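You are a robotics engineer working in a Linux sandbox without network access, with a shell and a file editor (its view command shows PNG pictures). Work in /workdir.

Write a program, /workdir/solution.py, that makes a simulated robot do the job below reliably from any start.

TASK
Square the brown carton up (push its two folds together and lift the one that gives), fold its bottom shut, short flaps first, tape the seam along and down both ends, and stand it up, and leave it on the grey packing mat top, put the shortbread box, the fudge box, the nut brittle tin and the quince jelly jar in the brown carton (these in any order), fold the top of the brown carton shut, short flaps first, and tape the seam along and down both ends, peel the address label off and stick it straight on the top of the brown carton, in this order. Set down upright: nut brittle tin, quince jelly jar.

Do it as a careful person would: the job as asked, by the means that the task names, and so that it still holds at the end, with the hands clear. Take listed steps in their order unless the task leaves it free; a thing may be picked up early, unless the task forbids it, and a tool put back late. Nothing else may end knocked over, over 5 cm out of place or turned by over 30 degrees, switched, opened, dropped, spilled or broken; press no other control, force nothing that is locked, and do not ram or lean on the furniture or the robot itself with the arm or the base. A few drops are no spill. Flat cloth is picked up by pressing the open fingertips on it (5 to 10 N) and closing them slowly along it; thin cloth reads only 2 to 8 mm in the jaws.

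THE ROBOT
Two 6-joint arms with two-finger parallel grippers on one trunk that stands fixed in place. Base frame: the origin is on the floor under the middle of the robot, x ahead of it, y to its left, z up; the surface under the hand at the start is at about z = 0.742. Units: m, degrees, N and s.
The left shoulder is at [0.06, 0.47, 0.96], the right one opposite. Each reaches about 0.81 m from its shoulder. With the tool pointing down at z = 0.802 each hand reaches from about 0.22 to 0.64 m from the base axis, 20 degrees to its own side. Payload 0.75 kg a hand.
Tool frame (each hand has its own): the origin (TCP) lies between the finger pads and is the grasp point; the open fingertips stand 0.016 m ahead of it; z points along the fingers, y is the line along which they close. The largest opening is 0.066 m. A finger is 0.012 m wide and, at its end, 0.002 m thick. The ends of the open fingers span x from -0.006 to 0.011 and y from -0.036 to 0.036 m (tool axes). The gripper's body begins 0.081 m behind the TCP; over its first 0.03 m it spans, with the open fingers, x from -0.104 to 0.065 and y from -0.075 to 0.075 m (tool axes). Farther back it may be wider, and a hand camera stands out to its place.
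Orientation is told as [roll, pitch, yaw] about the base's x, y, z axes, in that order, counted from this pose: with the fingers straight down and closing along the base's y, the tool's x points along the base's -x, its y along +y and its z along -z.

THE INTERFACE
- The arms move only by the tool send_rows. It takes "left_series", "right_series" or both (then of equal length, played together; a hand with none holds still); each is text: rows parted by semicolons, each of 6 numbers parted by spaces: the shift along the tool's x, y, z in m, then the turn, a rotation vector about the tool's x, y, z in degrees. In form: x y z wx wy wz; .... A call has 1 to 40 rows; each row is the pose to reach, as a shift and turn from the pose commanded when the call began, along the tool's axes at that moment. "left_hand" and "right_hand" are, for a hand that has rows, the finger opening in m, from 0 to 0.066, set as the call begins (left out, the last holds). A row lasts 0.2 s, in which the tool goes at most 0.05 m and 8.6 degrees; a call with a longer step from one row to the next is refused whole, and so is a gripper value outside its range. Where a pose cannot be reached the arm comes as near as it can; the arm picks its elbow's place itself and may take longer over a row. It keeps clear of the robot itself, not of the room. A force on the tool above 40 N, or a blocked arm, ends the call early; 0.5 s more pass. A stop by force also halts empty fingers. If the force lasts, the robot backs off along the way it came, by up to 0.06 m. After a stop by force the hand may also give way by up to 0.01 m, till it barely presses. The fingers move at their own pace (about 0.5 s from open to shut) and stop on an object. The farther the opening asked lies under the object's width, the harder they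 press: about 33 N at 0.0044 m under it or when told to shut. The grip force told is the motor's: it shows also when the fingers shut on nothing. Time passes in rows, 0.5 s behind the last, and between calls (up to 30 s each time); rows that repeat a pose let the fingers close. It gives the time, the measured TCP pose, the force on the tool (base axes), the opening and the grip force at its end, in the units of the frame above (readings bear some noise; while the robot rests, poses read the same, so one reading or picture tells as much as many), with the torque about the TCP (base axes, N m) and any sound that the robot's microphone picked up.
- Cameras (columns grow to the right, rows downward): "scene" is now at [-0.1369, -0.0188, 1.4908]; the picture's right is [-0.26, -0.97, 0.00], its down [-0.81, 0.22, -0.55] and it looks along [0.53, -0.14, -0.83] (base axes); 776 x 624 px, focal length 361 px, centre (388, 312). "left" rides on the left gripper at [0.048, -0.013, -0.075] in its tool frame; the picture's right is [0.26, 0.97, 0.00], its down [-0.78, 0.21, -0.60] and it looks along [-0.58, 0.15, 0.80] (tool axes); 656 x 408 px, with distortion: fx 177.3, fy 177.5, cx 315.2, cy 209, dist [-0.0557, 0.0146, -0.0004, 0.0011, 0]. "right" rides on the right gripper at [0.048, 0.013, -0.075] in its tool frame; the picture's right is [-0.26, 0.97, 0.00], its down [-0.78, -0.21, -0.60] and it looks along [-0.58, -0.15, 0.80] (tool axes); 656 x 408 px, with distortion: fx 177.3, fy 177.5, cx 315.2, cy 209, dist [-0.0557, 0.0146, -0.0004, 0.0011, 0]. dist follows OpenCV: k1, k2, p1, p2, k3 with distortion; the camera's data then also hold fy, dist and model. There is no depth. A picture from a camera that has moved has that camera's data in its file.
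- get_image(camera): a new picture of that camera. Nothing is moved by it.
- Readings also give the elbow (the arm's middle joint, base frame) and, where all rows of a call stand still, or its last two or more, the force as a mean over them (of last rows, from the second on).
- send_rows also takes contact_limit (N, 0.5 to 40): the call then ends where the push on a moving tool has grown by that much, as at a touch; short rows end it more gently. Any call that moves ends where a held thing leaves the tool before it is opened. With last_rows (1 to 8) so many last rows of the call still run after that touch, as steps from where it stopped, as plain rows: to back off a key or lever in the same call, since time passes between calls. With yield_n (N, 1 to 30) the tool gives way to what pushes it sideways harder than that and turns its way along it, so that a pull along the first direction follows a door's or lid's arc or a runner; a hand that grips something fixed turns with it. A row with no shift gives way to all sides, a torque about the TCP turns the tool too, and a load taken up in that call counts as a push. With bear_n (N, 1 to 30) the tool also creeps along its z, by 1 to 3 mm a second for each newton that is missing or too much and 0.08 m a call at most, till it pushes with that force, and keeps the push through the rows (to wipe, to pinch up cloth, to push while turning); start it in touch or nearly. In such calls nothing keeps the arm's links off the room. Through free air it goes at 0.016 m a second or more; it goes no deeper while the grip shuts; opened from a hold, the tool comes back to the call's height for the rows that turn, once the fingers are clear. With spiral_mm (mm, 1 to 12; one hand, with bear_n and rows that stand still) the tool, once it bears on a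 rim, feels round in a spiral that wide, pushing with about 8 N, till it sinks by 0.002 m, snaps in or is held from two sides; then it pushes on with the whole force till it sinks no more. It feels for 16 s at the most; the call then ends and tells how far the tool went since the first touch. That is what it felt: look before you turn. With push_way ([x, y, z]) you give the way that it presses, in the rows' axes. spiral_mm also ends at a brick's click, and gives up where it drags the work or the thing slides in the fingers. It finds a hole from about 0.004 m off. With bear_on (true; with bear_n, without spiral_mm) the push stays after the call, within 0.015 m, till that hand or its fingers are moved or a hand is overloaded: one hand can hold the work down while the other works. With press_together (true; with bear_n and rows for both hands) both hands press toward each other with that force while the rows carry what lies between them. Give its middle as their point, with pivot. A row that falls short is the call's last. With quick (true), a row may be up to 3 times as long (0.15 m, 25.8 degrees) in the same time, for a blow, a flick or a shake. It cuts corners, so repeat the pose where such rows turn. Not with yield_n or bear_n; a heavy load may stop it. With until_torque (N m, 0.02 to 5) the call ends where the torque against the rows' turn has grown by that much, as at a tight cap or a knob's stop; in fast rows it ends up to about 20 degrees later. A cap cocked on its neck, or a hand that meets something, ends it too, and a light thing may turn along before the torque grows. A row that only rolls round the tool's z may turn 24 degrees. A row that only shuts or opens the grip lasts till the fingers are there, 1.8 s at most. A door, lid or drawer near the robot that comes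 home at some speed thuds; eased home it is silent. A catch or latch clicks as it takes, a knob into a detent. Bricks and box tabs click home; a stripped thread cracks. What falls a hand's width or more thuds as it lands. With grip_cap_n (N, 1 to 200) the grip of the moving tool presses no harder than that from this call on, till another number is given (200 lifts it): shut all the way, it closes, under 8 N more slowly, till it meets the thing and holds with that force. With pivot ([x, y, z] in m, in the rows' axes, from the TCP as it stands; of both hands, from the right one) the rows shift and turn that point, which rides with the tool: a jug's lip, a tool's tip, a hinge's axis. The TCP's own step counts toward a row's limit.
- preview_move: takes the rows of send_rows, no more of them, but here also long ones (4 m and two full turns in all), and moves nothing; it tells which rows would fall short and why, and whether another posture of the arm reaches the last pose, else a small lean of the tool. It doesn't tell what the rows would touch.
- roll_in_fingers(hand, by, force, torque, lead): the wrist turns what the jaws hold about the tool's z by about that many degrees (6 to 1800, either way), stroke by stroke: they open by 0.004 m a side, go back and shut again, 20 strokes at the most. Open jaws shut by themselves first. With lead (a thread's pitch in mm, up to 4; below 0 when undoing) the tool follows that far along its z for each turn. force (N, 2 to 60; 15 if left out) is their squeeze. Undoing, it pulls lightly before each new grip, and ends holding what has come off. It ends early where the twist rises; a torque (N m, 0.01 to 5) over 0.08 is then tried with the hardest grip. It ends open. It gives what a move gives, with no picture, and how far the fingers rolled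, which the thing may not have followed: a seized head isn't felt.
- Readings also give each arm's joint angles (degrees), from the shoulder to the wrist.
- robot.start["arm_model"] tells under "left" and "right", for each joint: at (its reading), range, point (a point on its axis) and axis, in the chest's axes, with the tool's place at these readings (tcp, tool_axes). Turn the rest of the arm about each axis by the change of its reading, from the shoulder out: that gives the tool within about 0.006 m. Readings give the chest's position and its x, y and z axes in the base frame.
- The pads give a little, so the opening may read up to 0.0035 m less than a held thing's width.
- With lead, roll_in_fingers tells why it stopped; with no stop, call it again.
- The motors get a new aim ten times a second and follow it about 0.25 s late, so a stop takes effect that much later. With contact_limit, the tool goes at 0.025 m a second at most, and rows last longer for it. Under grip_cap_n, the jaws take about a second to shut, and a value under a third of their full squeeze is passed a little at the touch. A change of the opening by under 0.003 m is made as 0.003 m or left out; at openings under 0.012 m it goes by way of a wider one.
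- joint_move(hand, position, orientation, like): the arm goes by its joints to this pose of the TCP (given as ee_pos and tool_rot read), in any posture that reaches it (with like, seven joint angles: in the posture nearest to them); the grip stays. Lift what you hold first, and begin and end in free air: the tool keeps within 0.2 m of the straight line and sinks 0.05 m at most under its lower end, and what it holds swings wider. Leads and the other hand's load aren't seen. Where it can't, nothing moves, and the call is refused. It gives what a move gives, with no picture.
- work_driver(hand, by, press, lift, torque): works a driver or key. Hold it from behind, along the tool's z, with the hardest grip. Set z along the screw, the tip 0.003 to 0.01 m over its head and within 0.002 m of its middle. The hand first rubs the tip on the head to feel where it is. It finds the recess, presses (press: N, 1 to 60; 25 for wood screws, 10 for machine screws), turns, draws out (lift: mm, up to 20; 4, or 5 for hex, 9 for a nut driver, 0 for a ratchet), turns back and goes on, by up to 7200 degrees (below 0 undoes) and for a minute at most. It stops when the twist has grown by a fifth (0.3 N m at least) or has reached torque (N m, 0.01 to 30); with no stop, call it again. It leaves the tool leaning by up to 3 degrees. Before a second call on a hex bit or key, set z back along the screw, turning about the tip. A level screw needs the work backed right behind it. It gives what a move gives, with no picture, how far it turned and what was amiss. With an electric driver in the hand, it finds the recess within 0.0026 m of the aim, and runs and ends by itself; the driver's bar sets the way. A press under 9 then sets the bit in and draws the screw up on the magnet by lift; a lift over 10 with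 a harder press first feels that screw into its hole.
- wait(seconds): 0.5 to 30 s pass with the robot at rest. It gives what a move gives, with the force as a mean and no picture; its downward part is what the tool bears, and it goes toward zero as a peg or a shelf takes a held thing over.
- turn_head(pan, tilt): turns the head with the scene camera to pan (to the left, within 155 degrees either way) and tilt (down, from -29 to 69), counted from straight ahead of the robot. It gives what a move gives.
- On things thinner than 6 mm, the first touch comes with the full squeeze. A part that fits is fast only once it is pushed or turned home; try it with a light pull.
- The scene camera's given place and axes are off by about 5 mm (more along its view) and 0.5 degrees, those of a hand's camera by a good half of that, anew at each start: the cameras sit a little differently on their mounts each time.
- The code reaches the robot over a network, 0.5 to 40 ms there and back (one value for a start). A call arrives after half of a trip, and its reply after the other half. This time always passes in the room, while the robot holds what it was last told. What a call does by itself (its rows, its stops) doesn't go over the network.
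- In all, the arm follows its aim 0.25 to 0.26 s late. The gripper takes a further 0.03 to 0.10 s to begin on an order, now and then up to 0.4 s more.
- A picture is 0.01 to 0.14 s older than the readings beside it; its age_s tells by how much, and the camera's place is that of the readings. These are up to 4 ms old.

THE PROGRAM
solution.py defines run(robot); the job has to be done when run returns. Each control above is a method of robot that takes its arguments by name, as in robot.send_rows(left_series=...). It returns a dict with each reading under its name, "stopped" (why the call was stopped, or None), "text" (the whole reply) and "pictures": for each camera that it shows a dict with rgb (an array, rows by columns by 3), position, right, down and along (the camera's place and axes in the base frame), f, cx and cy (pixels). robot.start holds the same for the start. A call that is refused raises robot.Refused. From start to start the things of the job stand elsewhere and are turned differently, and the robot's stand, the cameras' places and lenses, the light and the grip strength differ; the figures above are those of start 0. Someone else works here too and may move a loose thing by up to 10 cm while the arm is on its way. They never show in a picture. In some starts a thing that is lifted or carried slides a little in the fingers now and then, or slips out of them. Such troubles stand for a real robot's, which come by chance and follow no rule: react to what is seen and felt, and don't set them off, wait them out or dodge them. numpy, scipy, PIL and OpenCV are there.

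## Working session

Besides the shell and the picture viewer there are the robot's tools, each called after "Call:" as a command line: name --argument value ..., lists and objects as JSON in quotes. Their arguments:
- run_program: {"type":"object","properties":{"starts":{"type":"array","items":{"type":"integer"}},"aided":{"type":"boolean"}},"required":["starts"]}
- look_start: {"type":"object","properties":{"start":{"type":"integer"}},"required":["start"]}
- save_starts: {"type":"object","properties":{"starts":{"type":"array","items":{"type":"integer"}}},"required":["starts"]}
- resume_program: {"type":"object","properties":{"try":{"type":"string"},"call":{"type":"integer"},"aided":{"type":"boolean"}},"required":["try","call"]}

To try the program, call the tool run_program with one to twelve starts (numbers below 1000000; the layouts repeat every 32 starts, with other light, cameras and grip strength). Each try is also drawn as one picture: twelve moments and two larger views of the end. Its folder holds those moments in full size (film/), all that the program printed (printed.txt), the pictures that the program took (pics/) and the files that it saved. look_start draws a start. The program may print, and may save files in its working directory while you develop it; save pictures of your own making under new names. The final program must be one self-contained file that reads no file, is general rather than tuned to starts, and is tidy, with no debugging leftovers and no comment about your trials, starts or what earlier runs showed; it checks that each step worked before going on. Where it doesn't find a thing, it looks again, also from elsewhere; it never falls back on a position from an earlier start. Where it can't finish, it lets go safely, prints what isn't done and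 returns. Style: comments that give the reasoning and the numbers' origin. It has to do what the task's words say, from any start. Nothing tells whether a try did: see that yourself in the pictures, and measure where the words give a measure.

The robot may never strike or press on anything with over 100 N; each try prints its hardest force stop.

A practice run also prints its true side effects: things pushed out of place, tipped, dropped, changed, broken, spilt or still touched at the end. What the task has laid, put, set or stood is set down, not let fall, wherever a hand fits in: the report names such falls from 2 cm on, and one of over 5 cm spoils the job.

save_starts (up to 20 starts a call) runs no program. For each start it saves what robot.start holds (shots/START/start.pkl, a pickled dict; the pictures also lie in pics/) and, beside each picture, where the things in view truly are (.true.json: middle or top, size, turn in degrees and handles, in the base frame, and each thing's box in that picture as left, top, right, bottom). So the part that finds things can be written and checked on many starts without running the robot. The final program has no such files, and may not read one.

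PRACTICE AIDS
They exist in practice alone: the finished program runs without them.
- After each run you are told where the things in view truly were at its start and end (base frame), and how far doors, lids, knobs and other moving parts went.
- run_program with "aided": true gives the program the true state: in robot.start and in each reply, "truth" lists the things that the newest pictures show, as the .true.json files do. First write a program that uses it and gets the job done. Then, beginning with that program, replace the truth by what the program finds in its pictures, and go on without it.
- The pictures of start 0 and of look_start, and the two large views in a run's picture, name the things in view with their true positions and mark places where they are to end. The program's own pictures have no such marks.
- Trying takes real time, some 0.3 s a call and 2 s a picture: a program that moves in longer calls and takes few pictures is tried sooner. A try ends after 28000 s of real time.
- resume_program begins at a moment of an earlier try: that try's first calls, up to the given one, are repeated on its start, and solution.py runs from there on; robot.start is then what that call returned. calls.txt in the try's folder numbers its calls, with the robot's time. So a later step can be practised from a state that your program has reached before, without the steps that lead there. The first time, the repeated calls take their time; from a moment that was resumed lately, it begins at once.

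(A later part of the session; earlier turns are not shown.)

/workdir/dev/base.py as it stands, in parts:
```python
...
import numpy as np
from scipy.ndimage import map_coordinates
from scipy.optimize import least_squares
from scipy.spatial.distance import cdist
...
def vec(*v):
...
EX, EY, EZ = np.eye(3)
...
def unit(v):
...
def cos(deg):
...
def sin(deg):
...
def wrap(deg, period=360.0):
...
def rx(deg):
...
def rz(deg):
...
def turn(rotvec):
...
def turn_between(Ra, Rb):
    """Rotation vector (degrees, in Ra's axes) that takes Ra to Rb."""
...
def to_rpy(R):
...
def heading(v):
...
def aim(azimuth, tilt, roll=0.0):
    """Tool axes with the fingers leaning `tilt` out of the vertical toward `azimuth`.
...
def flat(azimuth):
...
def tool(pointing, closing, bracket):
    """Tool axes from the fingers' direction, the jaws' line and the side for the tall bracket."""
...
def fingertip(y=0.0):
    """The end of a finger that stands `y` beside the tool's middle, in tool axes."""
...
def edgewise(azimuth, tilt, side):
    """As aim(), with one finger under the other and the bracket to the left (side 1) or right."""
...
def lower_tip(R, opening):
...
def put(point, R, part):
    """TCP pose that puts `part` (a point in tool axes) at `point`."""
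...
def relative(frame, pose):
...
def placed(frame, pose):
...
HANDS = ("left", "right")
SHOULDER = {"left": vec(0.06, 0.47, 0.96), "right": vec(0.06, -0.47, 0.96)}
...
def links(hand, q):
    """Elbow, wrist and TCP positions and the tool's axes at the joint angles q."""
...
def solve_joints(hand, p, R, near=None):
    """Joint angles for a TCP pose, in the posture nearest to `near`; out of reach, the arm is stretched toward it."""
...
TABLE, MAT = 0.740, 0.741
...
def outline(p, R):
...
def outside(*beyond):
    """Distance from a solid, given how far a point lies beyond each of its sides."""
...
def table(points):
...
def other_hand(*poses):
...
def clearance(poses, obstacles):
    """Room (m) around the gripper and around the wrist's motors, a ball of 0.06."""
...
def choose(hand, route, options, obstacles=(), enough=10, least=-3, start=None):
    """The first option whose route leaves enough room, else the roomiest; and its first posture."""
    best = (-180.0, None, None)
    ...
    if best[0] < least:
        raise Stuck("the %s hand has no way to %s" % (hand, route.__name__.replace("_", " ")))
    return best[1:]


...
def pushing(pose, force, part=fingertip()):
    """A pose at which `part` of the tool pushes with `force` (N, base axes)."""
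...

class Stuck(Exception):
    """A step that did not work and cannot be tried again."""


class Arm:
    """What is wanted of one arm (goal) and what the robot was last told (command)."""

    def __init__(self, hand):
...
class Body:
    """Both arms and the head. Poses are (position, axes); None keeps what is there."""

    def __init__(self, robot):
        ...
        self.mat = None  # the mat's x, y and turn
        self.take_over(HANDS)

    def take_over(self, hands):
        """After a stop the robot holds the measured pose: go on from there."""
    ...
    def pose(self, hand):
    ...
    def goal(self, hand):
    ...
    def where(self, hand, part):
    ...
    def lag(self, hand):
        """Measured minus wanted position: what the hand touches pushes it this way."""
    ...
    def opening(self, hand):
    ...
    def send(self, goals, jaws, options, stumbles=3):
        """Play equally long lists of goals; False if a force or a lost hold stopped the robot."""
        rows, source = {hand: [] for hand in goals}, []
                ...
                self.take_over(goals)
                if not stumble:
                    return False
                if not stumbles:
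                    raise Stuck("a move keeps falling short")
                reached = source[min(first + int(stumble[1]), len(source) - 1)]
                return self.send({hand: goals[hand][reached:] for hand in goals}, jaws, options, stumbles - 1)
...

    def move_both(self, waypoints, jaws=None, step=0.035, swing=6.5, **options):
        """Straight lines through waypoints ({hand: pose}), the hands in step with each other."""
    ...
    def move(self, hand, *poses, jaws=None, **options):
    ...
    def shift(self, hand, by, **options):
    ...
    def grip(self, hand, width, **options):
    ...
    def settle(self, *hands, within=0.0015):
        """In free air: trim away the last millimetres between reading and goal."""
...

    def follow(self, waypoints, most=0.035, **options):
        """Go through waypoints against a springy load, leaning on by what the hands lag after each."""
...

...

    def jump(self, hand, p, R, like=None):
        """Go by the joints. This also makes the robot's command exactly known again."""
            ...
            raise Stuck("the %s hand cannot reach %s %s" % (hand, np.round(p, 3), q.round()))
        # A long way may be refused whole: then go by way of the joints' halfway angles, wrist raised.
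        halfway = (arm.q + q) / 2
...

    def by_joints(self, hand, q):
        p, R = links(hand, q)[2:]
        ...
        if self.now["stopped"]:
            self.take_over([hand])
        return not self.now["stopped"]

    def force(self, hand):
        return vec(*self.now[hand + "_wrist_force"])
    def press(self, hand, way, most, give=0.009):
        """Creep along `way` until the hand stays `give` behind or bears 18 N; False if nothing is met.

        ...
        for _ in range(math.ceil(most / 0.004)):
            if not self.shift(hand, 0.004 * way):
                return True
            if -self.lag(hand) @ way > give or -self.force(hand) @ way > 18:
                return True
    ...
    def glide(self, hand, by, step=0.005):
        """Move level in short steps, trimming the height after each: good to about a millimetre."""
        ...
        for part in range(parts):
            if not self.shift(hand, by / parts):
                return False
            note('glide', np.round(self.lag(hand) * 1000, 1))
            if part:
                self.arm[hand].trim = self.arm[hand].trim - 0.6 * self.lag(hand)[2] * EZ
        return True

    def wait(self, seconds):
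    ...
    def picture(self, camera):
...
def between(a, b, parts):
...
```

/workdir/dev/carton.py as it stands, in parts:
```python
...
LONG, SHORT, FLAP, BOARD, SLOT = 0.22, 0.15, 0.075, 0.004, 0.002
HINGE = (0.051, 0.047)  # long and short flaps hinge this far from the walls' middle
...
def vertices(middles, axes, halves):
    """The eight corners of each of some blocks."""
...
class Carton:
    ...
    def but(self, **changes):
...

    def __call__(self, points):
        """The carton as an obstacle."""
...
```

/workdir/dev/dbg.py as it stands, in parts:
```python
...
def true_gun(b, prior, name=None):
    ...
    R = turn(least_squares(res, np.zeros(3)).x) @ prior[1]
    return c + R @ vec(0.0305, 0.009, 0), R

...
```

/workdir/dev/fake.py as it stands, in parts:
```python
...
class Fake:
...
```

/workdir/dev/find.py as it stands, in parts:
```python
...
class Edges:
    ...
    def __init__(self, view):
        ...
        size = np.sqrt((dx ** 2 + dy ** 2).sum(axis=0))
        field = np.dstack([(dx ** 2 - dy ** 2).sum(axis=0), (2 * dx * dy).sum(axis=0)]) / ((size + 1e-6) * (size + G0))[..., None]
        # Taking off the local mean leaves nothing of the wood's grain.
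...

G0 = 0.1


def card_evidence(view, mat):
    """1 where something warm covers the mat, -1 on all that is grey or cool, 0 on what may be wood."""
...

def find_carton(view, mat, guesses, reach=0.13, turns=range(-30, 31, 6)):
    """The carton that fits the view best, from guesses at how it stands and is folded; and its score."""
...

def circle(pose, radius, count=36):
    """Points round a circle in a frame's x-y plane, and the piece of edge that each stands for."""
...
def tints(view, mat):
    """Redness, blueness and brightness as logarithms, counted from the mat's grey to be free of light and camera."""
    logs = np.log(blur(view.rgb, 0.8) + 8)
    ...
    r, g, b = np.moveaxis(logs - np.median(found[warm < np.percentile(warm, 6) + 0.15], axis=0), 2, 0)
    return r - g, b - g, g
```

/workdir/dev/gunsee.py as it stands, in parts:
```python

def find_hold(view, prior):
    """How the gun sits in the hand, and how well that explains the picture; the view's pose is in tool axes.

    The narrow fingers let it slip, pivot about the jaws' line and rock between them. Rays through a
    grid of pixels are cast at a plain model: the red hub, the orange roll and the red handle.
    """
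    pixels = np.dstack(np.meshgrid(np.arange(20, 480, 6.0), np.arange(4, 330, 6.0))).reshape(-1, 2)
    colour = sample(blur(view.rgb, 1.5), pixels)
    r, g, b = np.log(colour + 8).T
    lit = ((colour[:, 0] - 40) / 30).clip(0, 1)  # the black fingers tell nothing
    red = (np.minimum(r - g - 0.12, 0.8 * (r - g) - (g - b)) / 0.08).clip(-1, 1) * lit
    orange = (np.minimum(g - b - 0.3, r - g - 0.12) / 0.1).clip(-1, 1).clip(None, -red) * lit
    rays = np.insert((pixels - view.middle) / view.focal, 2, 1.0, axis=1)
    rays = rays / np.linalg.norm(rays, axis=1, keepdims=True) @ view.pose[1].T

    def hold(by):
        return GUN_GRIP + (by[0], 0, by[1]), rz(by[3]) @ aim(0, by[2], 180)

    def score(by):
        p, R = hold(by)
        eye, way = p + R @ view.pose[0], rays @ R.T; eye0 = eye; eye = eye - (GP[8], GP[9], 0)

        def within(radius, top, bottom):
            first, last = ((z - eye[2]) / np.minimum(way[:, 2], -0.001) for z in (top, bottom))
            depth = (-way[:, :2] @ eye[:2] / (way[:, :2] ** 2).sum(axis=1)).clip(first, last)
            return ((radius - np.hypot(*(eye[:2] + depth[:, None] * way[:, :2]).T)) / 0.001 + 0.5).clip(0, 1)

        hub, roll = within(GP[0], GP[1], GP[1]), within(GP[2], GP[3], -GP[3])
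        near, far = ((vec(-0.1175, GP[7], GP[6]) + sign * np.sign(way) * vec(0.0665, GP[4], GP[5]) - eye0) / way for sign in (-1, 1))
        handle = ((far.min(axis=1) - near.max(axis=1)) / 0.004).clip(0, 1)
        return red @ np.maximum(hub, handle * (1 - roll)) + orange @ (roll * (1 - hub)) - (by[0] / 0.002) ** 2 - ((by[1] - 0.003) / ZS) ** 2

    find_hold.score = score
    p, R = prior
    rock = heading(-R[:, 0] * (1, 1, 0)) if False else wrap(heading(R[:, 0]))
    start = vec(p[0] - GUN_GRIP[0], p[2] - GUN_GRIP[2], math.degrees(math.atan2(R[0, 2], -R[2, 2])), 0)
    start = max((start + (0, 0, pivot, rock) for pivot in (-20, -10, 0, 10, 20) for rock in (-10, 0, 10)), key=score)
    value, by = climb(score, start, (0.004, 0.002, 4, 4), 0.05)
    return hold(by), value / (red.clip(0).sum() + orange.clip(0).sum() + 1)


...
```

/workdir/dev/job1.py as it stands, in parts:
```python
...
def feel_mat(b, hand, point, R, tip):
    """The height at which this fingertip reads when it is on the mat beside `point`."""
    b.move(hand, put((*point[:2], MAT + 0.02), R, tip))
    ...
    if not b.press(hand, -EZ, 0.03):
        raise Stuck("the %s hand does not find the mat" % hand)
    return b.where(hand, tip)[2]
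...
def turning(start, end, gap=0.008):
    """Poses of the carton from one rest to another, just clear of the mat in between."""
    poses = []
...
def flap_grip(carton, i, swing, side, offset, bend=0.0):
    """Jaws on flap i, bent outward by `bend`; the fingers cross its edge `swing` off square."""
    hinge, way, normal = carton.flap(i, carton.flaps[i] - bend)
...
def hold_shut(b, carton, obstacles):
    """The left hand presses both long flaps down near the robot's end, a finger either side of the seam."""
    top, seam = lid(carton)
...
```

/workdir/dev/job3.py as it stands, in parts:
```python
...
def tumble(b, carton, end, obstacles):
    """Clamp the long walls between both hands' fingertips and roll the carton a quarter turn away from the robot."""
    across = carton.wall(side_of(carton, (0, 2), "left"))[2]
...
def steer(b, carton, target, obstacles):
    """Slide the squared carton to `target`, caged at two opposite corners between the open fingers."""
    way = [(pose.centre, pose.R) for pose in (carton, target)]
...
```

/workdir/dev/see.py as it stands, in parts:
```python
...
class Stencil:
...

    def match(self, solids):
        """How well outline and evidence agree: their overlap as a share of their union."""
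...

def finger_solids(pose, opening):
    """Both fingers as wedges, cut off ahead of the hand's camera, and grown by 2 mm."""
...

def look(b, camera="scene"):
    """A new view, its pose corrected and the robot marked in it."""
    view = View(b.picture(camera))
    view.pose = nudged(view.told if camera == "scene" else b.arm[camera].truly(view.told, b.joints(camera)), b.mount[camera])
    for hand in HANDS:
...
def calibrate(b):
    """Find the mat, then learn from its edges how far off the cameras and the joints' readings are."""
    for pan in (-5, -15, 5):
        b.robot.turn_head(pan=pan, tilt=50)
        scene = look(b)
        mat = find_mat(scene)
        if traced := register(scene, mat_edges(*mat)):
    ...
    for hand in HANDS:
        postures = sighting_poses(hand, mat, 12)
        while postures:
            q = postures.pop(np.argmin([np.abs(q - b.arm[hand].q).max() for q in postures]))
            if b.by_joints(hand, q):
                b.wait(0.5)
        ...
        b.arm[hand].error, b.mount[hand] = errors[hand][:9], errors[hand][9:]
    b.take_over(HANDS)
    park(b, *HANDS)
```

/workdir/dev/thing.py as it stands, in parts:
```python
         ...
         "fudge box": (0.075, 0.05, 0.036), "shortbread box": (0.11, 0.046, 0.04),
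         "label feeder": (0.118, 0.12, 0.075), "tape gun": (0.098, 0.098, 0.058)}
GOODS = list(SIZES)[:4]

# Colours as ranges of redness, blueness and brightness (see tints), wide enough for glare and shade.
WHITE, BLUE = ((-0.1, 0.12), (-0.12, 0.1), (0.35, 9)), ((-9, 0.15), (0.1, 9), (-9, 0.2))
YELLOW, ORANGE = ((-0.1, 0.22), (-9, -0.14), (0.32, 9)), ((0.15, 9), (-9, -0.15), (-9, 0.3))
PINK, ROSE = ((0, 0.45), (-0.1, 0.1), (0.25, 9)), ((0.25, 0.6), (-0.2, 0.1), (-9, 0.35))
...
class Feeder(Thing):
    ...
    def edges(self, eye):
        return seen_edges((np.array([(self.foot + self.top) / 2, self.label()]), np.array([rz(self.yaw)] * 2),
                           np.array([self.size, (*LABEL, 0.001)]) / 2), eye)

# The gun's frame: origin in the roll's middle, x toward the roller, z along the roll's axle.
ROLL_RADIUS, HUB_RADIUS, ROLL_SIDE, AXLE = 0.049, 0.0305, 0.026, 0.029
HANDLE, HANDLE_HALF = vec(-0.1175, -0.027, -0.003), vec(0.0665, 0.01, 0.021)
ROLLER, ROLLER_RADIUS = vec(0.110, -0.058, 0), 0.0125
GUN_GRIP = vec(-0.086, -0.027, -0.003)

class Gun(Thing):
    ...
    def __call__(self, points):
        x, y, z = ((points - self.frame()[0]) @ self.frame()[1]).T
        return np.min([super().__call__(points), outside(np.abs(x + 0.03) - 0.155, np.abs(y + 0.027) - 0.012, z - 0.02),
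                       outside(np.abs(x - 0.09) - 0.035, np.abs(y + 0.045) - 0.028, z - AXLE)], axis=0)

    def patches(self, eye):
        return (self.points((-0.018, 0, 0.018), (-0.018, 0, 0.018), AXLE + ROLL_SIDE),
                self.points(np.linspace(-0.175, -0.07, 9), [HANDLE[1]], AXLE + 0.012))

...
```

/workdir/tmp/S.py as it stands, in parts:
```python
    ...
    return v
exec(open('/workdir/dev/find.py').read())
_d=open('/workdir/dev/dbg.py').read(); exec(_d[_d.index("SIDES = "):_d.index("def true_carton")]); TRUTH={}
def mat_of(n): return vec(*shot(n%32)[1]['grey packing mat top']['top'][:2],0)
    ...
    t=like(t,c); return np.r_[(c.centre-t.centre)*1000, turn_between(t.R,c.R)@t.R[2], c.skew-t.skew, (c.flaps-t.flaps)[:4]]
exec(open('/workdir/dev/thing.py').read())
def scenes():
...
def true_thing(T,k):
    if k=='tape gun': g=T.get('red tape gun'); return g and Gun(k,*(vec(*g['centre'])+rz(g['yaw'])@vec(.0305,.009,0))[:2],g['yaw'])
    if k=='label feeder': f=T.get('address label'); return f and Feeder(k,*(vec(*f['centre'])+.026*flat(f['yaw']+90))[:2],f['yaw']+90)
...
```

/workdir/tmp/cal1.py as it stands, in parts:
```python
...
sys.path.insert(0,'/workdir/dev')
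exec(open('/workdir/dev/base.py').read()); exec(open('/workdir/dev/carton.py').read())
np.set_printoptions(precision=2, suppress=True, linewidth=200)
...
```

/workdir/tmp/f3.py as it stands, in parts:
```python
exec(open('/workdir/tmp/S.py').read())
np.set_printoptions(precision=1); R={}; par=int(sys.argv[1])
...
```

View /workdir/tmp/m.png

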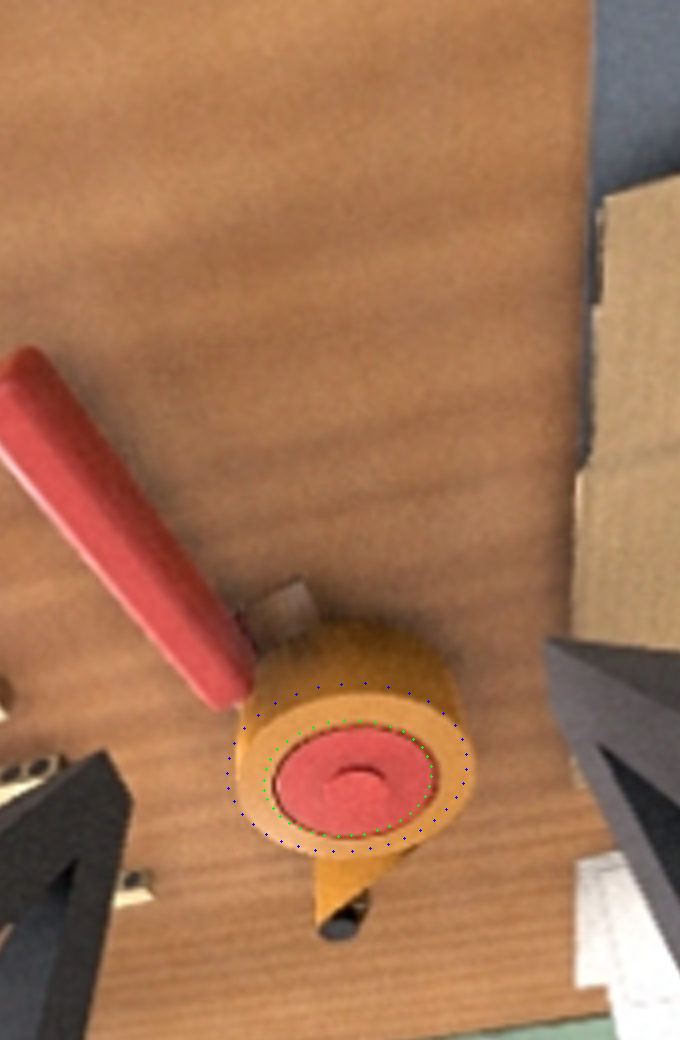

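```bash
cd /workdir && python3 - <<'E'
s=open('dev/thing.py').read()
s=s.replace("ROLL_RADIUS, HUB_RADIUS, ROLL_SIDE, AXLE = 0.049, 0.0305, 0.026, 0.029","ROLL_RADIUS, HUB_RADIUS, ROLL_SIDE, AXLE = 0.054, 0.0375, 0.024, 0.029")
s=s.replace("vec(-0.1175, -0.027, -0.003), vec(0.0665, 0.01, 0.021)","vec(-0.1257, -0.0265, 0), vec(0.064, 0.0095, 0.015)").replace("vec(0.110, -0.058, 0)","vec(0.103, -0.058, 0)").replace("vec(-0.086, -0.027, -0.003)","vec(-0.093, -0.027, -0.003)")
s=s.replace('"tape gun": (0.098, 0.098, 0.058)','"tape gun": (0.108, 0.108, 0.058)').replace("np.abs(x + 0.03) - 0.155","np.abs(x + 0.037) - 0.155").replace("np.abs(x - 0.09) - 0.035","np.abs(x - 0.083) - 0.035").replace("np.linspace(-0.175, -0.07, 9)","np.linspace(-0.18, -0.075, 9)")
s=s.replace("""        return seen_edges((np.array([(self.foot + self.top) / 2, self.label()]), np.array([rz(self.yaw)] * 2),
                           np.array([self.size, (*LABEL, 0.001)]) / 2), eye)""","""        body = self.points([0.0045], [0], 0.0365)[0]  # a thin bar stands ahead of it
        return seen_edges((np.array([body, self.label()]), np.array([rz(self.yaw)] * 2),
                           np.array([(0.107, 0.118, 0.073), (*LABEL, 0.001)]) / 2), eye)""")
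s=s.replace("((-0.1, 0.22), (-9, -0.14), (0.32, 9))","((-0.1, 0.3), (-9, -0.14), (0.28, 9), (-9, -0.03))").replace("ranges of redness, blueness and brightness (see tints)","ranges of the tints (see there)")
s+='''

def find_hold(view, prior):
    """How the gun sits in the hand, and how well that explains the picture; the view's pose is in tool axes.

    The narrow fingers let it slip, pivot about the jaws' line and rock between them. Rays through a
    grid of pixels are cast at a plain model: the red hub, the orange roll and the red handle.
    """
    pixels = np.dstack(np.meshgrid(np.arange(20, 480, 6.0), np.arange(4, 330, 6.0))).reshape(-1, 2)
    colour = sample(blur(view.rgb, 1.5), pixels)
    r, g, b = np.log(colour + 8).T
    lit = ((colour[:, 0] - 40) / 30).clip(0, 1)  # the black fingers tell nothing
    red = (np.minimum(r - g - 0.12, 0.8 * (r - g) - (g - b)) / 0.08).clip(-1, 1) * lit
    orange = (np.minimum(g - b - 0.3, r - g - 0.12) / 0.1).clip(-1, 1).clip(None, -red) * lit
    rays = np.insert((pixels - view.middle) / view.focal, 2, 1.0, axis=1)
    rays = rays / np.linalg.norm(rays, axis=1, keepdims=True) @ view.pose[1].T

    def hold(by):
        return GUN_GRIP + (by[0], 0, by[1]), rz(by[3]) @ aim(0, by[2], 180)

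    def score(by):
        p, R = hold(by)
        eye, way = p + R @ view.pose[0], rays @ R.T

        def within(radius, bottom):
            first, last = ((z - eye[2]) / np.minimum(way[:, 2], -0.001) for z in (ROLL_SIDE, bottom))
            depth = (-way[:, :2] @ eye[:2] / (way[:, :2] ** 2).sum(axis=1)).clip(first, last)
            return ((radius - np.hypot(*(eye[:2] + depth[:, None] * way[:, :2]).T)) / 0.001 + 0.5).clip(0, 1)

        hub, roll = within(HUB_RADIUS, ROLL_SIDE), within(ROLL_RADIUS, -ROLL_SIDE)
        near, far = ((HANDLE + sign * np.sign(way) * HANDLE_HALF - eye) / way for sign in (-1, 1))
        handle = ((far.min(axis=1) - near.max(axis=1)) / 0.004).clip(0, 1)
        # A slip across the handle looks much like a pivot but is far rarer, so it has to be plain to be believed.
        return red @ np.maximum(hub, handle * (1 - roll)) + orange @ (roll * (1 - hub)) - (by[0] / 0.002) ** 2 - (by[1] / ZS) ** 2

    p, R = prior
    start = vec(p[0] - GUN_GRIP[0], p[2] - GUN_GRIP[2], math.degrees(math.atan2(R[0, 2], -R[2, 2])), 0)
    start = max((start + (0, 0, pivot, rock) for pivot in (-20, -10, 0, 10, 20) for rock in (-10, 0, 10)), key=score)
    value, by = climb(score, start, (0.004, 0.002, 4, 4), 0.05)
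    return hold(by), value / (red.clip(0).sum() + orange.clip(0).sum() + 1)


ZS = 0.0004
'''
open('dev/thing.py','w').write(s)
s=open('dev/find.py').read()
s=s.replace("return r - g, b - g, g\n","return r - g, b - g, g, r - g + 0.4 * (b - g)\n").replace('''"""Redness, blueness and brightness as logarithms, counted from the mat's grey to be free of light and camera."""''','''"""Redness, blueness, brightness and what parts brown (above 0) from yellow.

    They are logarithms, counted from the mat's grey so as to be free of the light and the camera.
    """''')
open('dev/find.py','w').write(s)
for f in ('tmp/S.py','dev/dbg.py'):
    s=open(f).read().replace("vec(.0305,.009,0)","vec(.0375,.009,0)").replace("vec(0.0305, 0.009, 0)","vec(0.0375, 0.009, 0)"); open(f,'w').write(s)
E
rm dev/gunsee.py; cat > tmp/g2.py <<'E'
sys_argv=__import__('sys').argv; sys_argv.append('x')
exec(open('/workdir/tmp/g1.py').read())
D=[gview(k) for k in range(1,29)]; np.set_printoptions(precision=1)
for ZS in (.0002,.0005,.002):
    E=[]
    for v,h,now in D:
        h=(h[0]-.007*EX,h[1]); e,q=find_hold(v,(GUN_GRIP,aim(0,-17,180))); r=[relative(x,(ROLLER,np.eye(3)))[0] for x in (e,h)]; E.append([*(r[0]-r[1])*1000,(e[0]-h[0])[2]*1000,q*100])
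    E=np.array(E); print(ZS,E.mean(0),E.std(0),np.abs(E).max(0),E[:,4].min())
E
python3 tmp/g2.py; (python3 tmp/f3.py 0 > tmp/o0 2>&1 & python3 tmp/f3.py 1 > tmp/o1 2>&1; wait; cat tmp/o0 tmp/o1 | grep -v s25)
```

```text
0.0002 [-0.6  0.3 -7.6 -0.2 91.7] [0.6 2.2 3.7 0.4 3.1] [ 1.9  5.2 12.3  0.7 94.5] 79.96965476754127
0.0005 [ 0.4 -0.6 -0.8 -2.3 90.7] [ 1.2  6.4 10.3  0.8  4. ] [ 5.3 32.1 48.5  3.5 94.1] 76.66570243334604
0.002 [ 2.1 -4.7 19.3 -8.4 88. ] [ 1.2  6.  12.6  3.1  4.1] [ 4.  17.1 39.8 13.9 95.6] 75.55309879558378
s28 quince jelly jar vis 0.8 score 0.28 [  17.1 -477.7    0. ]
nut brittle tin   22 / 22 mean [-1.3  0.4  0. ] sd [1.  0.6 0. ] score min 0.87 med 1.03 wrong [] 0.1s
quince jelly jar  21 / 22 mean [-0.4 -0.3  0. ] sd [0.9 0.5 0. ] score min 0.77 med 0.97 wrong [28] 0.1s
fudge box         22 / 22 mean [-0.2 -0.1  0.1] sd [0.6 0.7 0.5] score min 0.83 med 0.90 wrong [] 0.2s
shortbread box    22 / 22 mean [-0.1 -0.1  0.1] sd [0.8 0.7 0.4] score min 0.61 med 0.82 wrong [] 0.2s
label feeder      17 / 22 mean [-0.5  0.4 -0.1] sd [1.1 0.5 0.3] score min 0.57 med 0.91 wrong [29 23 15  9 28] 0.4s
tape gun          9 / 9 mean [-0.7  0.7 -0.1] sd [0.7 0.4 0.2] score min 0.88 med 0.90 wrong [] 0.5s
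nut brittle tin   21 / 22 mean [-0.7 -0.3  0. ] sd [0.7 0.6 0. ] score min 0.82 med 1.03 wrong [104] 0.1s
quince jelly jar  21 / 22 mean [ 0.2 -0.6  0. ] sd [0.6 0.7 0. ] score min 0.81 med 0.99 wrong [87] 0.1s
fudge box         21 / 22 mean [-0.2 -0.2  0.1] sd [0.7 0.5 0.8] score min 0.62 med 0.90 wrong [75] 0.3s
shortbread box    21 / 22 mean [ 0.4 -0.1 -0. ] sd [0.6 0.6 0.5] score min 0.62 med 0.83 wrong [65] 0.3s
label feeder      13 / 22 mean [-0.2 -0.3 -0.3] sd [1.  1.  0.7] score min 0.37 med 0.93 wrong [11 19 14  9 16 13 64 15 20] 0.4s
tape gun          7 / 7 mean [ 0.1  0.  -0.3] sd [0.7 1.  0.5] score min 0.86 med 0.90 wrong [] 0.5s
```

```bash
cd /workdir && cat > tmp/g3.py <<'E'
sys_argv=__import__('sys').argv; sys_argv.append('x')
exec(open('/workdir/tmp/g1.py').read())
s=open('dev/thing.py').read(); s=s[s.index('def find_hold'):]
s=s.replace("within(radius, bottom)","within(radius, top, bottom)").replace("(ROLL_SIDE, bottom)","(top, bottom)").replace("within(HUB_RADIUS, ROLL_SIDE), within(ROLL_RADIUS, -ROLL_SIDE)","within(GP[0], GP[1], GP[1]), within(GP[2], GP[3], -GP[3])").replace("    p, R = prior\n","    find_hold.score = score; p, R = prior\n").replace("HANDLE + sign","HANDLE + (0,0,GP[5]) + sign").replace("* HANDLE_HALF","* (HANDLE_HALF + (0,0,GP[4]))")
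exec(s); GP=vec(.0375,.024,.054,.024,0,0)
D=[gview(k) for k in range(1,29)]; D=[(v,(h[0]-.007*EX,h[1]),n) for v,h,n in D]; S=[]; np.set_printoptions(precision=1)
for v,h,now in D[::2]:
    find_hold(v,h); rpy=to_rpy(h[1]); S.append((find_hold.score,vec(h[0][0]-GUN_GRIP[0],0,rpy[1],wrap(rpy[2]-180))))
def tot(g):
    GP[:]=g; return sum(s(by) for s,by in S)
for st in ([.002]*6,[.002,0,0,.001,0,0]):
  GP=vec(.0375,.024,.054,.024,0,0); val,g=climb(tot,GP.copy(),st,.1); GP[:]=g; print(val,g*1000)
  for ZS in (.0001,.0004):
    E=[]
    for v,h,now in D:
        e,q=find_hold(v,(GUN_GRIP,aim(0,-17,180))); r=[relative(x,(ROLLER,np.eye(3)))[0] for x in (e,h)]; E.append([*(r[0]-r[1])*1000,(e[0]-h[0])[2]*1000,q*100])
    E=np.array(E); print(ZS,E.mean(0),E.std(0),np.abs(E).max(0),E[:,4].min())
E
python3 tmp/g3.py
```

```text
22003.247315958914 [ 36.2  26.8  54.   26.   19.  -14.8]
0.0001 [ 0.9 -4.1  8.3  0.1 92.6] [ 1.4  7.8 12.4  0.3  4.5] [ 5.1 30.8 48.5  0.7 96.5] 81.22103266921103
0.0004 [ 0.7 -2.1  7.  -0.7 93.1] [ 1.   5.9 10.2  0.7  4.3] [ 3.1 26.  48.3  1.7 96.5] 74.90348530691769
21100.995226613206 [36.2 24.  54.  26.1  0.   0. ]
0.0001 [ 0.2 -3.3  2.   0.2 91.2] [1.1 3.4 6.5 0.3 3.6] [ 4.2 17.9 25.2  0.7 94.7] 79.29080283413802
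0.0004 [ 0.4 -3.4  3.2 -0.4 91.3] [1.2 5.  8.9 0.5 4.2] [ 3.9 22.8 39.8  1.2 94.9] 73.57001615906282
```

```bash
cd /workdir && cat > tmp/g4.py <<'E'
s=open('tmp/g3.py').read(); s=s[:s.index('def tot')]
s=s.replace("exec(s);","s=s.replace('value, by = climb(score, start, (0.004, 0.002, 4, 4), 0.05)','value, by = NM(score, start)'); exec(s);")
from scipy.optimize import minimize
def NM(score,start):
    st=vec(.004,.0005,5,5); r=minimize(lambda u:-score(start+u*st),np.zeros(4),method='Nelder-Mead',options=dict(initial_simplex=np.vstack([np.zeros(4),np.eye(4)]),xatol=.02,fatol=.5)); return -r.fun,start+r.x*st
exec(s)
for GP in (vec(.0375,.024,.054,.024,0,0),vec(.0362,.024,.054,.026,0,0),vec(.0362,.025,.054,.025,0.003,0),vec(.0362,.026,.054,.026,0.003,0)):
  for ZS in (.0002,):
    E=[]
    for v,h,now in D:
        e,q=find_hold(v,(GUN_GRIP,aim(0,-17,180))); r=[relative(x,(ROLLER,np.eye(3)))[0] for x in (e,h)]; E.append([*(r[0]-r[1])*1000,(e[0]-h[0])[2]*1000,q*100])
    E=np.array(E); print(GP*1000,ZS,E.mean(0),E.std(0),np.abs(E).max(0),E[:,4].min(), np.abs(E[:,:3]).max(1).round().astype(int))
E
python3 tmp/g4.py
```

```text
[37.5 24.  54.  24.   0.   0. ] 0.0002 [ -1.1   1.1 -11.    0.1  92.3] [0.7 2.4 3.1 0.3 3. ] [ 2.5  5.1 13.9  0.8 95.3] 80.97211916572613 [11 11 10  7  8  5  5 11 14  3 13 12 12 13 12 11 13 13 12 14 12 13 11 12 13 13 14 12]
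[36.2 24.  54.  26.   0.   0. ] 0.0002 [-0.2 -2.9 -2.   0.3 92.3] [0.6 2.7 1.9 0.3 3.3] [ 1.7 10.5  4.8  0.9 95.2] 80.5756079394753 [ 5  4  3  3  4  8 10 10  4  3  3  3  2  3  3  4  3  3  2  5  3  5  2  3  2  3  4  3]
[36.2 25.  54.  25.   3.   0. ] 0.0002 [-0.4 -1.4 -2.6  0.2 94.1] [0.6 2.5 2.  0.3 3.2] [ 1.9  9.   4.9  0.8 96.8] 82.73971698449354 [3 3 3 2 3 6 9 7 3 2 5 3 2 4 4 3 5 3 2 5 4 5 2 3 3 4 5 4]
[36.2 26.  54.  26.   3.   0. ] 0.0002 [ 0.2 -1.3  0.5  0.2 94.1] [0.7 2.1 1.9 0.4 3.2] [ 2.   7.6  5.6  1.  96.8] 82.67608794617604 [3 2 1 2 3 6 8 2 3 2 2 0 1 2 0 3 0 0 4 2 2 2 2 1 0 1 3 1]
```

```bash
cd /workdir && python3 - <<'E'
s=open('dev/thing.py').read()
s=s.replace("0.054, 0.0375, 0.024, 0.029","0.054, 0.0365, 0.026, 0.029").replace("vec(0.064, 0.0095, 0.015)","vec(0.064, 0.0095, 0.017)").replace("(by[1] / ZS)","(by[1] / 0.0002)").replace("\n\nZS = 0.0004\n","")
s=s.replace("""    value, by = climb(score, start, (0.004, 0.002, 4, 4), 0.05)
    return hold(by), value /""","""    steps = vec(0.004, 0.0005, 5, 5)
    fit = minimize(lambda u: -score(start + u * steps), np.zeros(4), method="Nelder-Mead",
                   options={"initial_simplex": np.eye(5)[:, 1:], "xatol": 0.02, "fatol": 0.5})
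    return hold(start + fit.x * steps), -fit.fun /""")
open('dev/thing.py','w').write(s)
s=open('dev/base.py').read().replace("import least_squares","import least_squares, minimize").replace("from scipy.ndimage import map_coordinates\n",""); open('dev/base.py','w').write(s)
E
cat dev/fake.py tmp/t2.py tmp/all.sh; cat dev/e24.py | head -20
```

```text
"""dry run: python3 dev/fake.py START  (ideal arms, static world, table stops the fingertips)"""
import sys, os, json, pickle, runpy, glob, traceback
sys.path.insert(0, '/workdir/dev')
from base import *
N = int(sys.argv[1]); os.environ['FAKE'] = str(N); os.makedirs('/workdir/tmp/fake', exist_ok=True); os.chdir('/workdir/tmp/fake')
S = pickle.load(open(f'/workdir/shots/{N % 32}/start.pkl', 'rb'))
things = {}
for f in glob.glob(f'/workdir/shots/{N % 32}/pics/*.true.json'):
    for t in json.load(open(f))['things']: things[t['name']] = t
m = things['grey packing mat top']['top']
things.setdefault('red tape gun', dict(name='red tape gun', centre=[m[0] + 0.019, m[1] - 0.303, 0.769], yaw=5.0, tilt=0, handles=[[m[0] - 0.073, m[1] - 0.328, 0.769]]))
class Fake:
    class Refused(Exception): pass
    def __init__(s):
        s.start = dict(S, truth=list(things.values())); s.t = 0; s.n = 0
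        s.cmd = {h: (vec(*S[h + '_ee_pos']), from_rpy(S[h + '_tool_rot'])) for h in HANDS}
        s.q = {h: np.delete(S[h + '_joint angles'], 2) for h in HANDS}; s.w = {h: 0.066 for h in HANDS}; s.way = {h: np.zeros(6) for h in HANDS}
    def reply(s):
        r = dict(S, stopped=None, text='', time_s=s.t, truth=list(things.values())); s.n += 1
        for h in HANDS:
            q = s.q[h] + joint_lag(h, s.q[h], s.way[h]); p, R = links(h, q)[2:]
            low = min((p + R @ vec(0.002, y, 0.016))[2] for y in (-s.w[h] / 2 - .002, s.w[h] / 2 + .002)); p = p + EZ * max(0, 0.743 - low)
            r.update({h + '_ee_pos': list(p), h + '_tool_rot': list(to_rpy(R)), h + '_opening': s.w[h], h + '_joint angles': list(np.insert(q, 2, 0))})
        return r
    def send_rows(s, **k):
        for h in HANDS:
            if h + '_series' in k:
                p0, R0 = s.cmd[h]; rows = k[h + '_series'].split(';'); s.w[h] = k.get(h + '_hand', s.w[h])
                for row in rows:
                    v = vec(*map(float, row.split())); s.cmd[h] = (p0 + R0 @ v[:3], R0 @ turn(v[3:])); q = solve_joints(h, *s.cmd[h], s.q[h])
                    if np.abs(q - s.q[h]).max() > 25: print('FAST JOINT', s.n, h, s.q[h].round(), q.round())
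                    s.way[h] = np.clip(s.way[h] + (q - s.q[h]) / 0.15, -1, 1); s.q[h] = q
        s.t += 0.2 * len(rows) + 0.5; return s.reply()
    def joint_move(s, hand, position, orientation, like):
        s.cmd[hand] = (vec(*position), from_rpy(orientation)); s.q[hand] = solve_joints(hand, *s.cmd[hand], np.delete(like, 2)); s.t += 2; s.way[hand] *= 0; return s.reply()
    def get_image(s, camera): return dict(S, text='', stopped=None, truth=list(things.values()))
    def turn_head(s, **k): return s.reply()
    def wait(s, seconds): s.t += seconds; return s.reply()
F = Fake()
try: runpy.run_path('/workdir/solution.py')['run'](F); print('fake', N, 'ok: calls', F.n, 'time %.0f' % F.t)
except Exception: print('fake', N, 'calls', F.n, ''.join(l for l in traceback.format_exc().splitlines(True) if 'solution.py' not in l and '^^' not in l)[-900:])
import sys; sys.argv=['x']
for f in ('base','carton','job1','job2','job3'): exec(open('/workdir/dev/%s.py'%f).read())
np.set_printoptions(precision=2, suppress=True, linewidth=200)
R_=[]
def note(*a):
    if a[0]=='choose': R_.append('%s%.0f%s'%(a[1][0],a[3][0],a[3][1]))
def show(*a): pass
class B:
    def __getattr__(s,n): return lambda *a,**k: None
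#!/bin/bash
# run a per-layout script on all 32 layouts with two processes
(timeout 550 python3 "$@" $(seq 0 15) > /workdir/tmp/o1.txt 2>&1 &  timeout 550 python3 "$@" $(seq 16 31) > /workdir/tmp/o2.txt 2>&1; wait); cat /workdir/tmp/o1.txt /workdir/tmp/o2.txt


look = true_carton
def gun_now():
    g = TRUTH['red tape gun']; return vec(*g['centre']) + rz(g['yaw']) @ vec(0.0305, 0.009, 0), g['yaw']
def run(robot):
    b = setup(robot, False); m = (0.46, -0.16); ob = [true_feeder(), post(m[0] + 0.05, m[1] - 0.29, 0.055, 0.80)]
    try:
        c = look(b, b.mem['c']); show(b, 'L2')
        c = fold_over_short_flaps(b, c, ob); park(b, 'right'); c = look(b, c); show(b, 'L3'); snap(b, 'L3'); gun = gun_now()
        take_gun(b, *gun); b.mem.update(c=c, gun=gun)
        top, t = lid(c); left = np.cross(t, EZ); hold = [GUN_HOLD]
        def measure(name=None):
            tool_now = b.pose('right'); g = true_gun(b, placed(tool_now, relative(hold[0], (np.zeros(3), np.eye(3)))), name); h = relative(g, tool_now)
            r = g[0] + g[1] @ ROLLER - top; log('#%d s%.3f y%.3f z%.4f rake %.0f lean %.1f skew %.1f' % (b.robot.n, r @ t, r @ left, r[2], math.degrees(math.atan2(-g[1][2, 0], -g[1][:, 0] @ t)), math.degrees(g[1][2, 2]), math.degrees(g[1][:, 2] @ t)), 'roller in tool', (1000 * (relative(h, (ROLLER, np.eye(3)))[0] - relative(GUN_HOLD, (ROLLER, np.eye(3)))[0])).round(), turn_between(GUN_HOLD[1], h[1]).round(), b.force('right').round(), '' if FAKE else true_box().centre.round(3)); return h
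        def tape(): return sum(tape_route(c, hold[0], 36), [])
        _, q = choose('right', tape, [()], [c])
        b.jump('right', *tape()[0][:2], like=q); b.move('right', tape()[0]); b.settle('right'); hold[0] = measure('ready'); snap(b, 'ready_r', 'right'); b.mem['hold'] = hold[0]; mark(b, 'ready')
        parts = tape_route(c, hold[0], 36)
        def go(ws):
```

```bash
cd /workdir && mkdir -p old && cp dev/*.py old/ && python3 - <<'E'
s=open('dev/base.py').read()
s=s.replace('''    """The first option whose route leaves enough room, else the roomiest; and its first posture."""''','''    """The first option whose route leaves enough room, else the roomiest: its poses, first posture and the option."""''')
s=s.replace("    return best[1:]\n","    return route(*best[1]), best[2], best[1]\n")
s=s.replace('''class Stuck(Exception):
    """A step that did not work and cannot be tried again."""
''','''class Stuck(Exception):
    """A step did not work."""


class NoWay(Stuck):
    """There is no route for a step, so nothing has moved."""
''').replace('''raise Stuck("the %s hand has no way to''','''raise NoWay("the %s hand has no way to''')
s=s.replace('''    """Both arms and the head. Poses are (position, axes); None keeps what is there."""''','''    """Both arms, and what is known of the table. Poses are (position, axes); None keeps what is there."""''')
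s=s.replace('''        self.take_over(HANDS)

    def take_over''','''        self.carton = None
        self.things = {}  # what else stands on the table, by name
        self.take_over(HANDS)

    def around(self, *but):
        """All obstacles except the carton and the things named. The instruction card stands 0.33 beyond the mat's middle."""
        def card(points):
            return outside(self.mat[0] + 0.31 - points[:, 0], points[:, 2] - 1.0)
        return [card] + [thing for name, thing in self.things.items() if name not in but]

    def choose(self, hand, route, options, also=(), **limits):
        return choose(hand, route, options, [*self.around(), *also], **limits)

    def take_over''')
s=s.replace('''"""Play equally long lists of goals; False if a force or a lost hold stopped the robot."""''','''"""Play equally long lists of goals; False if a touch that was asked for ended them."""''')
s=s.replace('''                if not stumble:
                    return False
''','''                if not stumble:
                    if "contact_limit" in options and "left the tool" not in self.now["stopped"]:
                        return False
                    raise Stuck(self.now["stopped"])
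''')
i=s.index("    def follow("); j=s.index("    def jump(")
s=s[:i]+s[j:]
i=s.index("        # A long way may be refused whole"); j=s.index("    def by_joints")
s=s[:i]+'''        solids = [*self.around(), self.carton] if self.carton else []

        def room(*postures):
            poses = [links(hand, at)[2:] for a, b in zip(postures, postures[1:]) for at in np.linspace(a, b, 10)]
            return min(clearance(poses, solids), *[solid(np.array([pose[0] for pose in poses])).min() - 0.03 for solid in (table, *solids)])

        # Where the direct way sweeps close to something, or is refused, go by way of a posture with the wrist raised.
        ways = [[q]] + [[(arm.q + q) / 2 - vec(0, back, back / 3, 0, 0, 0), q] for back in (10, 25, 40)]
        enough = min(0.03, room(arm.q, arm.q) - 0.005, room(q, q) - 0.005)
        for way in sorted(ways, key=lambda way: -min(enough, room(arm.q, *way))):
            note('jump', hand, len(way), enough, room(arm.q, *way))
            if all(self.by_joints(hand, posture) for posture in way):
                return
        raise Stuck("the %s arm finds no way to %s" % (hand, np.round(p, 3)))

'''+s[j:]
s=s.replace('''            self.take_over([hand])
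        return not self.now["stopped"]''','''            self.take_over([hand])
            if self.holding or "left the tool" not in self.now["stopped"]:
                raise Stuck(self.now["stopped"])
        return not self.now["stopped"]''')
s=s.replace('''            if not self.shift(hand, 0.004 * way):
                return True
''','''            self.shift(hand, 0.004 * way)
''').replace('''            if not self.shift(hand, by / parts):
                return False
''','''            self.shift(hand, by / parts)
''').replace('''0.6 * self.lag(hand)[2] * EZ
        return True
''','''0.6 * self.lag(hand)[2] * EZ
''')
open('dev/base.py','w').write(s)

s=open('dev/find.py').read()
i=s.index("def find_carton"); j=s.index("def circle")
s=s[:i]+'''def find_carton(view, mat, guesses, reach=0.12, turns=range(-30, 31, 6)):
    """From guesses at how the carton stands and is folded: the best fit, and the share of its edges that show."""
    edges, eye = Edges(view), view.pose[0]
    stencil = Stencil(view, card_evidence(view, mat), guesses[0].centre, 0.4)

    def score(carton, guess, coarse=True):
        # A flap seen edge on shows little of its angle, so it costs a little to stray from the guess.
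        blocks = carton.boards()
        return (edges.along(*seen_edges(blocks, eye), coarse) * (2.2 if coarse else 1) + 0.06 * stencil.cover(vertices(*blocks))
                - 0.3 * np.abs(carton.flaps - guess.flaps).sum())

    def varied(carton, by):
        return carton.but(centre=carton.centre + (*by[:2], 0), R=rz(by[2]) @ carton.R, skew=abs(carton.skew + by[3]),
                          flaps=carton.flaps + (*by[4:], 0, 0, 0, 0)).grounded()

    def refined(carton, guess, steps, finest, coarse=True):
        return varied(carton, climb(lambda by: score(varied(carton, by), guess, coarse), np.zeros(8), steps, finest)[1])

    grid = np.arange(-reach, reach + 0.001, 0.007)
    shifts = np.array([(x, y, 0) for x in grid for y in grid if math.hypot(x, y) <= reach])
    fits = []
    for guess in guesses:
        peaks, upright = [], guess.R[2, 2] > 0.9
        for turned in turns:
            points, pieces = seen_edges(varied(guess, vec(0, 0, turned, 0, 0, 0, 0, 0)).boards(), eye)
            scores = edges.along(points[::2] + shifts[:, None], pieces[::2], True)
            for _ in range(3):
                best = shifts[scores.argmax()]
                peaks.append(varied(guess, vec(*best[:2], turned, 0, 0, 0, 0, 0)))
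                scores[np.linalg.norm(shifts - best, axis=1) < 0.02] = -np.inf
        for carton in [guess] + sorted(peaks, key=lambda peak: -score(peak, guess))[:2]:
            carton = refined(carton, guess, (0.004, 0.004, 2, 4, 0, 0, 0, 0), 0.5)
            for i in range(4) if upright else ():
                carton = max((carton.folded(carton.flaps[i] + by, i) for by in range(-48, 49, 6)), key=lambda option: score(option, guess))
            fits.append((refined(carton, guess, (0.004, 0.004, 2, 4, *[5 * upright] * 4), 0.5), guess))
    carton, guess = max(fits, key=lambda fit: score(*fit) - 150 * np.linalg.norm(fit[0].centre - fit[1].centre))
    carton = refined(carton, guess, (0.002, 0.002, 1, 2, *[3 * (guess.R[2, 2] > 0.9)] * 4), 0.2, False)
    outlines = seen_edges(carton.boards(), eye)
    return carton, edges.along(*outlines) / edges.length(*outlines)


'''+s[j:]
s=s.replace("(size + G0)","(size + 0.1)").replace("\n\nG0 = 0.1\n","")
open('dev/find.py','w').write(s)

s=open('dev/carton.py').read()
s=s.replace('''    def __call__(self, points):''','''    def moved(self, x, y, yaw):
        """The standing carton elsewhere; a half turn makes no odds to it, so it turns the short way."""
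        return self.but(centre=(x, y, self.centre[2]), R=rz(self.yaw + wrap(yaw - self.yaw, 180)))

    def from_other_end(self):
        """The same carton, with its z toward the other end."""
        return Carton(self.centre, self.R @ rx(180), 180 - self.skew, self.flaps[[6, 5, 4, 7, 2, 1, 0, 3]])

    def is_near(self, other, distance, angle):
        return np.linalg.norm(self.centre - other.centre) < distance and np.linalg.norm(turn_between(self.R, other.R)) < angle

    def lid(self):
        """The middle of the shut end's outside, and the way along its seam toward the robot."""
        return self.centre + (HINGE[0] + BOARD / 2) * EZ, self.R[:, 0] * -np.sign(self.R[0, 0])

    def side_of(self, flaps, hand):
        """Which of these flaps faces this hand's side."""
        return max(flaps, key=lambda i: self.wall(i)[2] @ (EY if hand == "left" else -EY))

    def __call__(self, points):''')
open('dev/carton.py','w').write(s)
E
cat > dev/steps.py <<'E'


# ---------------------------------------------------------------- looking

def see_carton(b, *guesses):
    """Where the carton is now. If it does not show clearly, search wider, then with the head turned."""
    for pan, search in ((None, {}), (None, {"reach": 0.2, "turns": range(-90, 91, 6)}), (-20, {"reach": 0.2, "turns": range(-90, 91, 6)})):
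        with_head = look(b, pan=pan)
        carton, shown = find_carton(with_head, b.mat, guesses or [b.carton], **search)
        note('carton', b, with_head, guesses or [b.carton], carton, shown)
        if shown > 0.08:
            b.carton = carton
            return carton
    raise Stuck("the carton is not to be made out")


def see_things(b, *names):
    for name in names:
        b.things.pop(name, None)
    missing = list(names)
    for pan in (None, 15, -25):
        view = look(b, pan=pan)
        if b.carton:
            view.hide(vertices(*b.carton.boards()), 0)
        for name in list(missing):
            thing, score = find_thing(view, b.mat, blank(name), b.things.values())
            note('thing', b, view, thing, score)
            if score > 0.5:
                b.things[name] = thing
                missing.remove(name)
        if not missing:
            return
    raise Stuck("the %s is not to be seen" % missing[0])


def recheck(b, hand, thing):
    """The thing as the hand above it sees it: someone may have moved it meanwhile."""
    view = look(b, hand)
    found, shown = refine_thing(Edges(view), thing, 0.009)
    note('recheck', b, view, found, shown)
    if shown < 0.12:
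        raise Stuck("the %s is not where it was" % thing.name)
    return found


# ---------------------------------------------------------------- common moves

def raised(pose, by):
    return pose[0] + by * EZ, pose[1]


def backed(pose, by):
    return pose[0] - by * pose[1][:, 2], pose[1]


def park(b, *hands):
    for hand in hands:
        if np.linalg.norm(b.goal(hand)[0] - PARK[hand][0]) > 0.05:
            b.jump(hand, *PARK[hand], like=solve_joints(hand, *PARK[hand]))


def withdraw(b):
    """After a step that went wrong: let go, back off the way the fingers point, rise and park."""
    b.holding = False
    b.take_over(HANDS)
    for hand in HANDS:
        pose = b.pose(hand)
        if pose[0][2] < 1.0:
            try:
                b.grip(hand, min(0.066, b.opening(hand) + 0.012))
                b.move(hand, backed(raised(pose, 0.01), 0.04), step=0.015)
                b.move(hand, raised(backed(pose, 0.04), 0.1))
            except Stuck as trouble:
                print("while backing off:", trouble)
    park(b, *HANDS)


def take_positions(b, plan):
    """Bring the hands to their routes' starts and see that the carton is still there. Gives the routes side by side."""
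    carton = b.carton
    for hand, (route, q, _) in plan.items():
        b.jump(hand, *route[0][:2], like=q)
    if not see_carton(b).is_near(carton, 0.012, 6):
        raise Stuck("the carton is not where it was")
    b.carton = carton
    return [dict(zip(plan, poses)) for poses in zip(*[route for route, _, _ in plan.values()])]


def finish(b, *guesses):
    park(b, *HANDS)
    return see_carton(b, *guesses)


# ---------------------------------------------------------------- putting the carton up

def drag_flat(b, target):
    """Slide the flat carton under the open right hand's fingertips: they hold better on it than it does on the mat."""
    carton = b.carton

    def drag_the_carton(tilt, near, turned):
        spot = carton.centre + carton.R @ vec(0.01, 0.004, near)
        R = aim(heading(spot - SHOULDER["right"]) + turned - wrap(target.yaw - carton.yaw) / 2, tilt)
        start = put(spot, R, fingertip())
        end = placed((target.centre, target.R), relative((carton.centre, carton.R), start))
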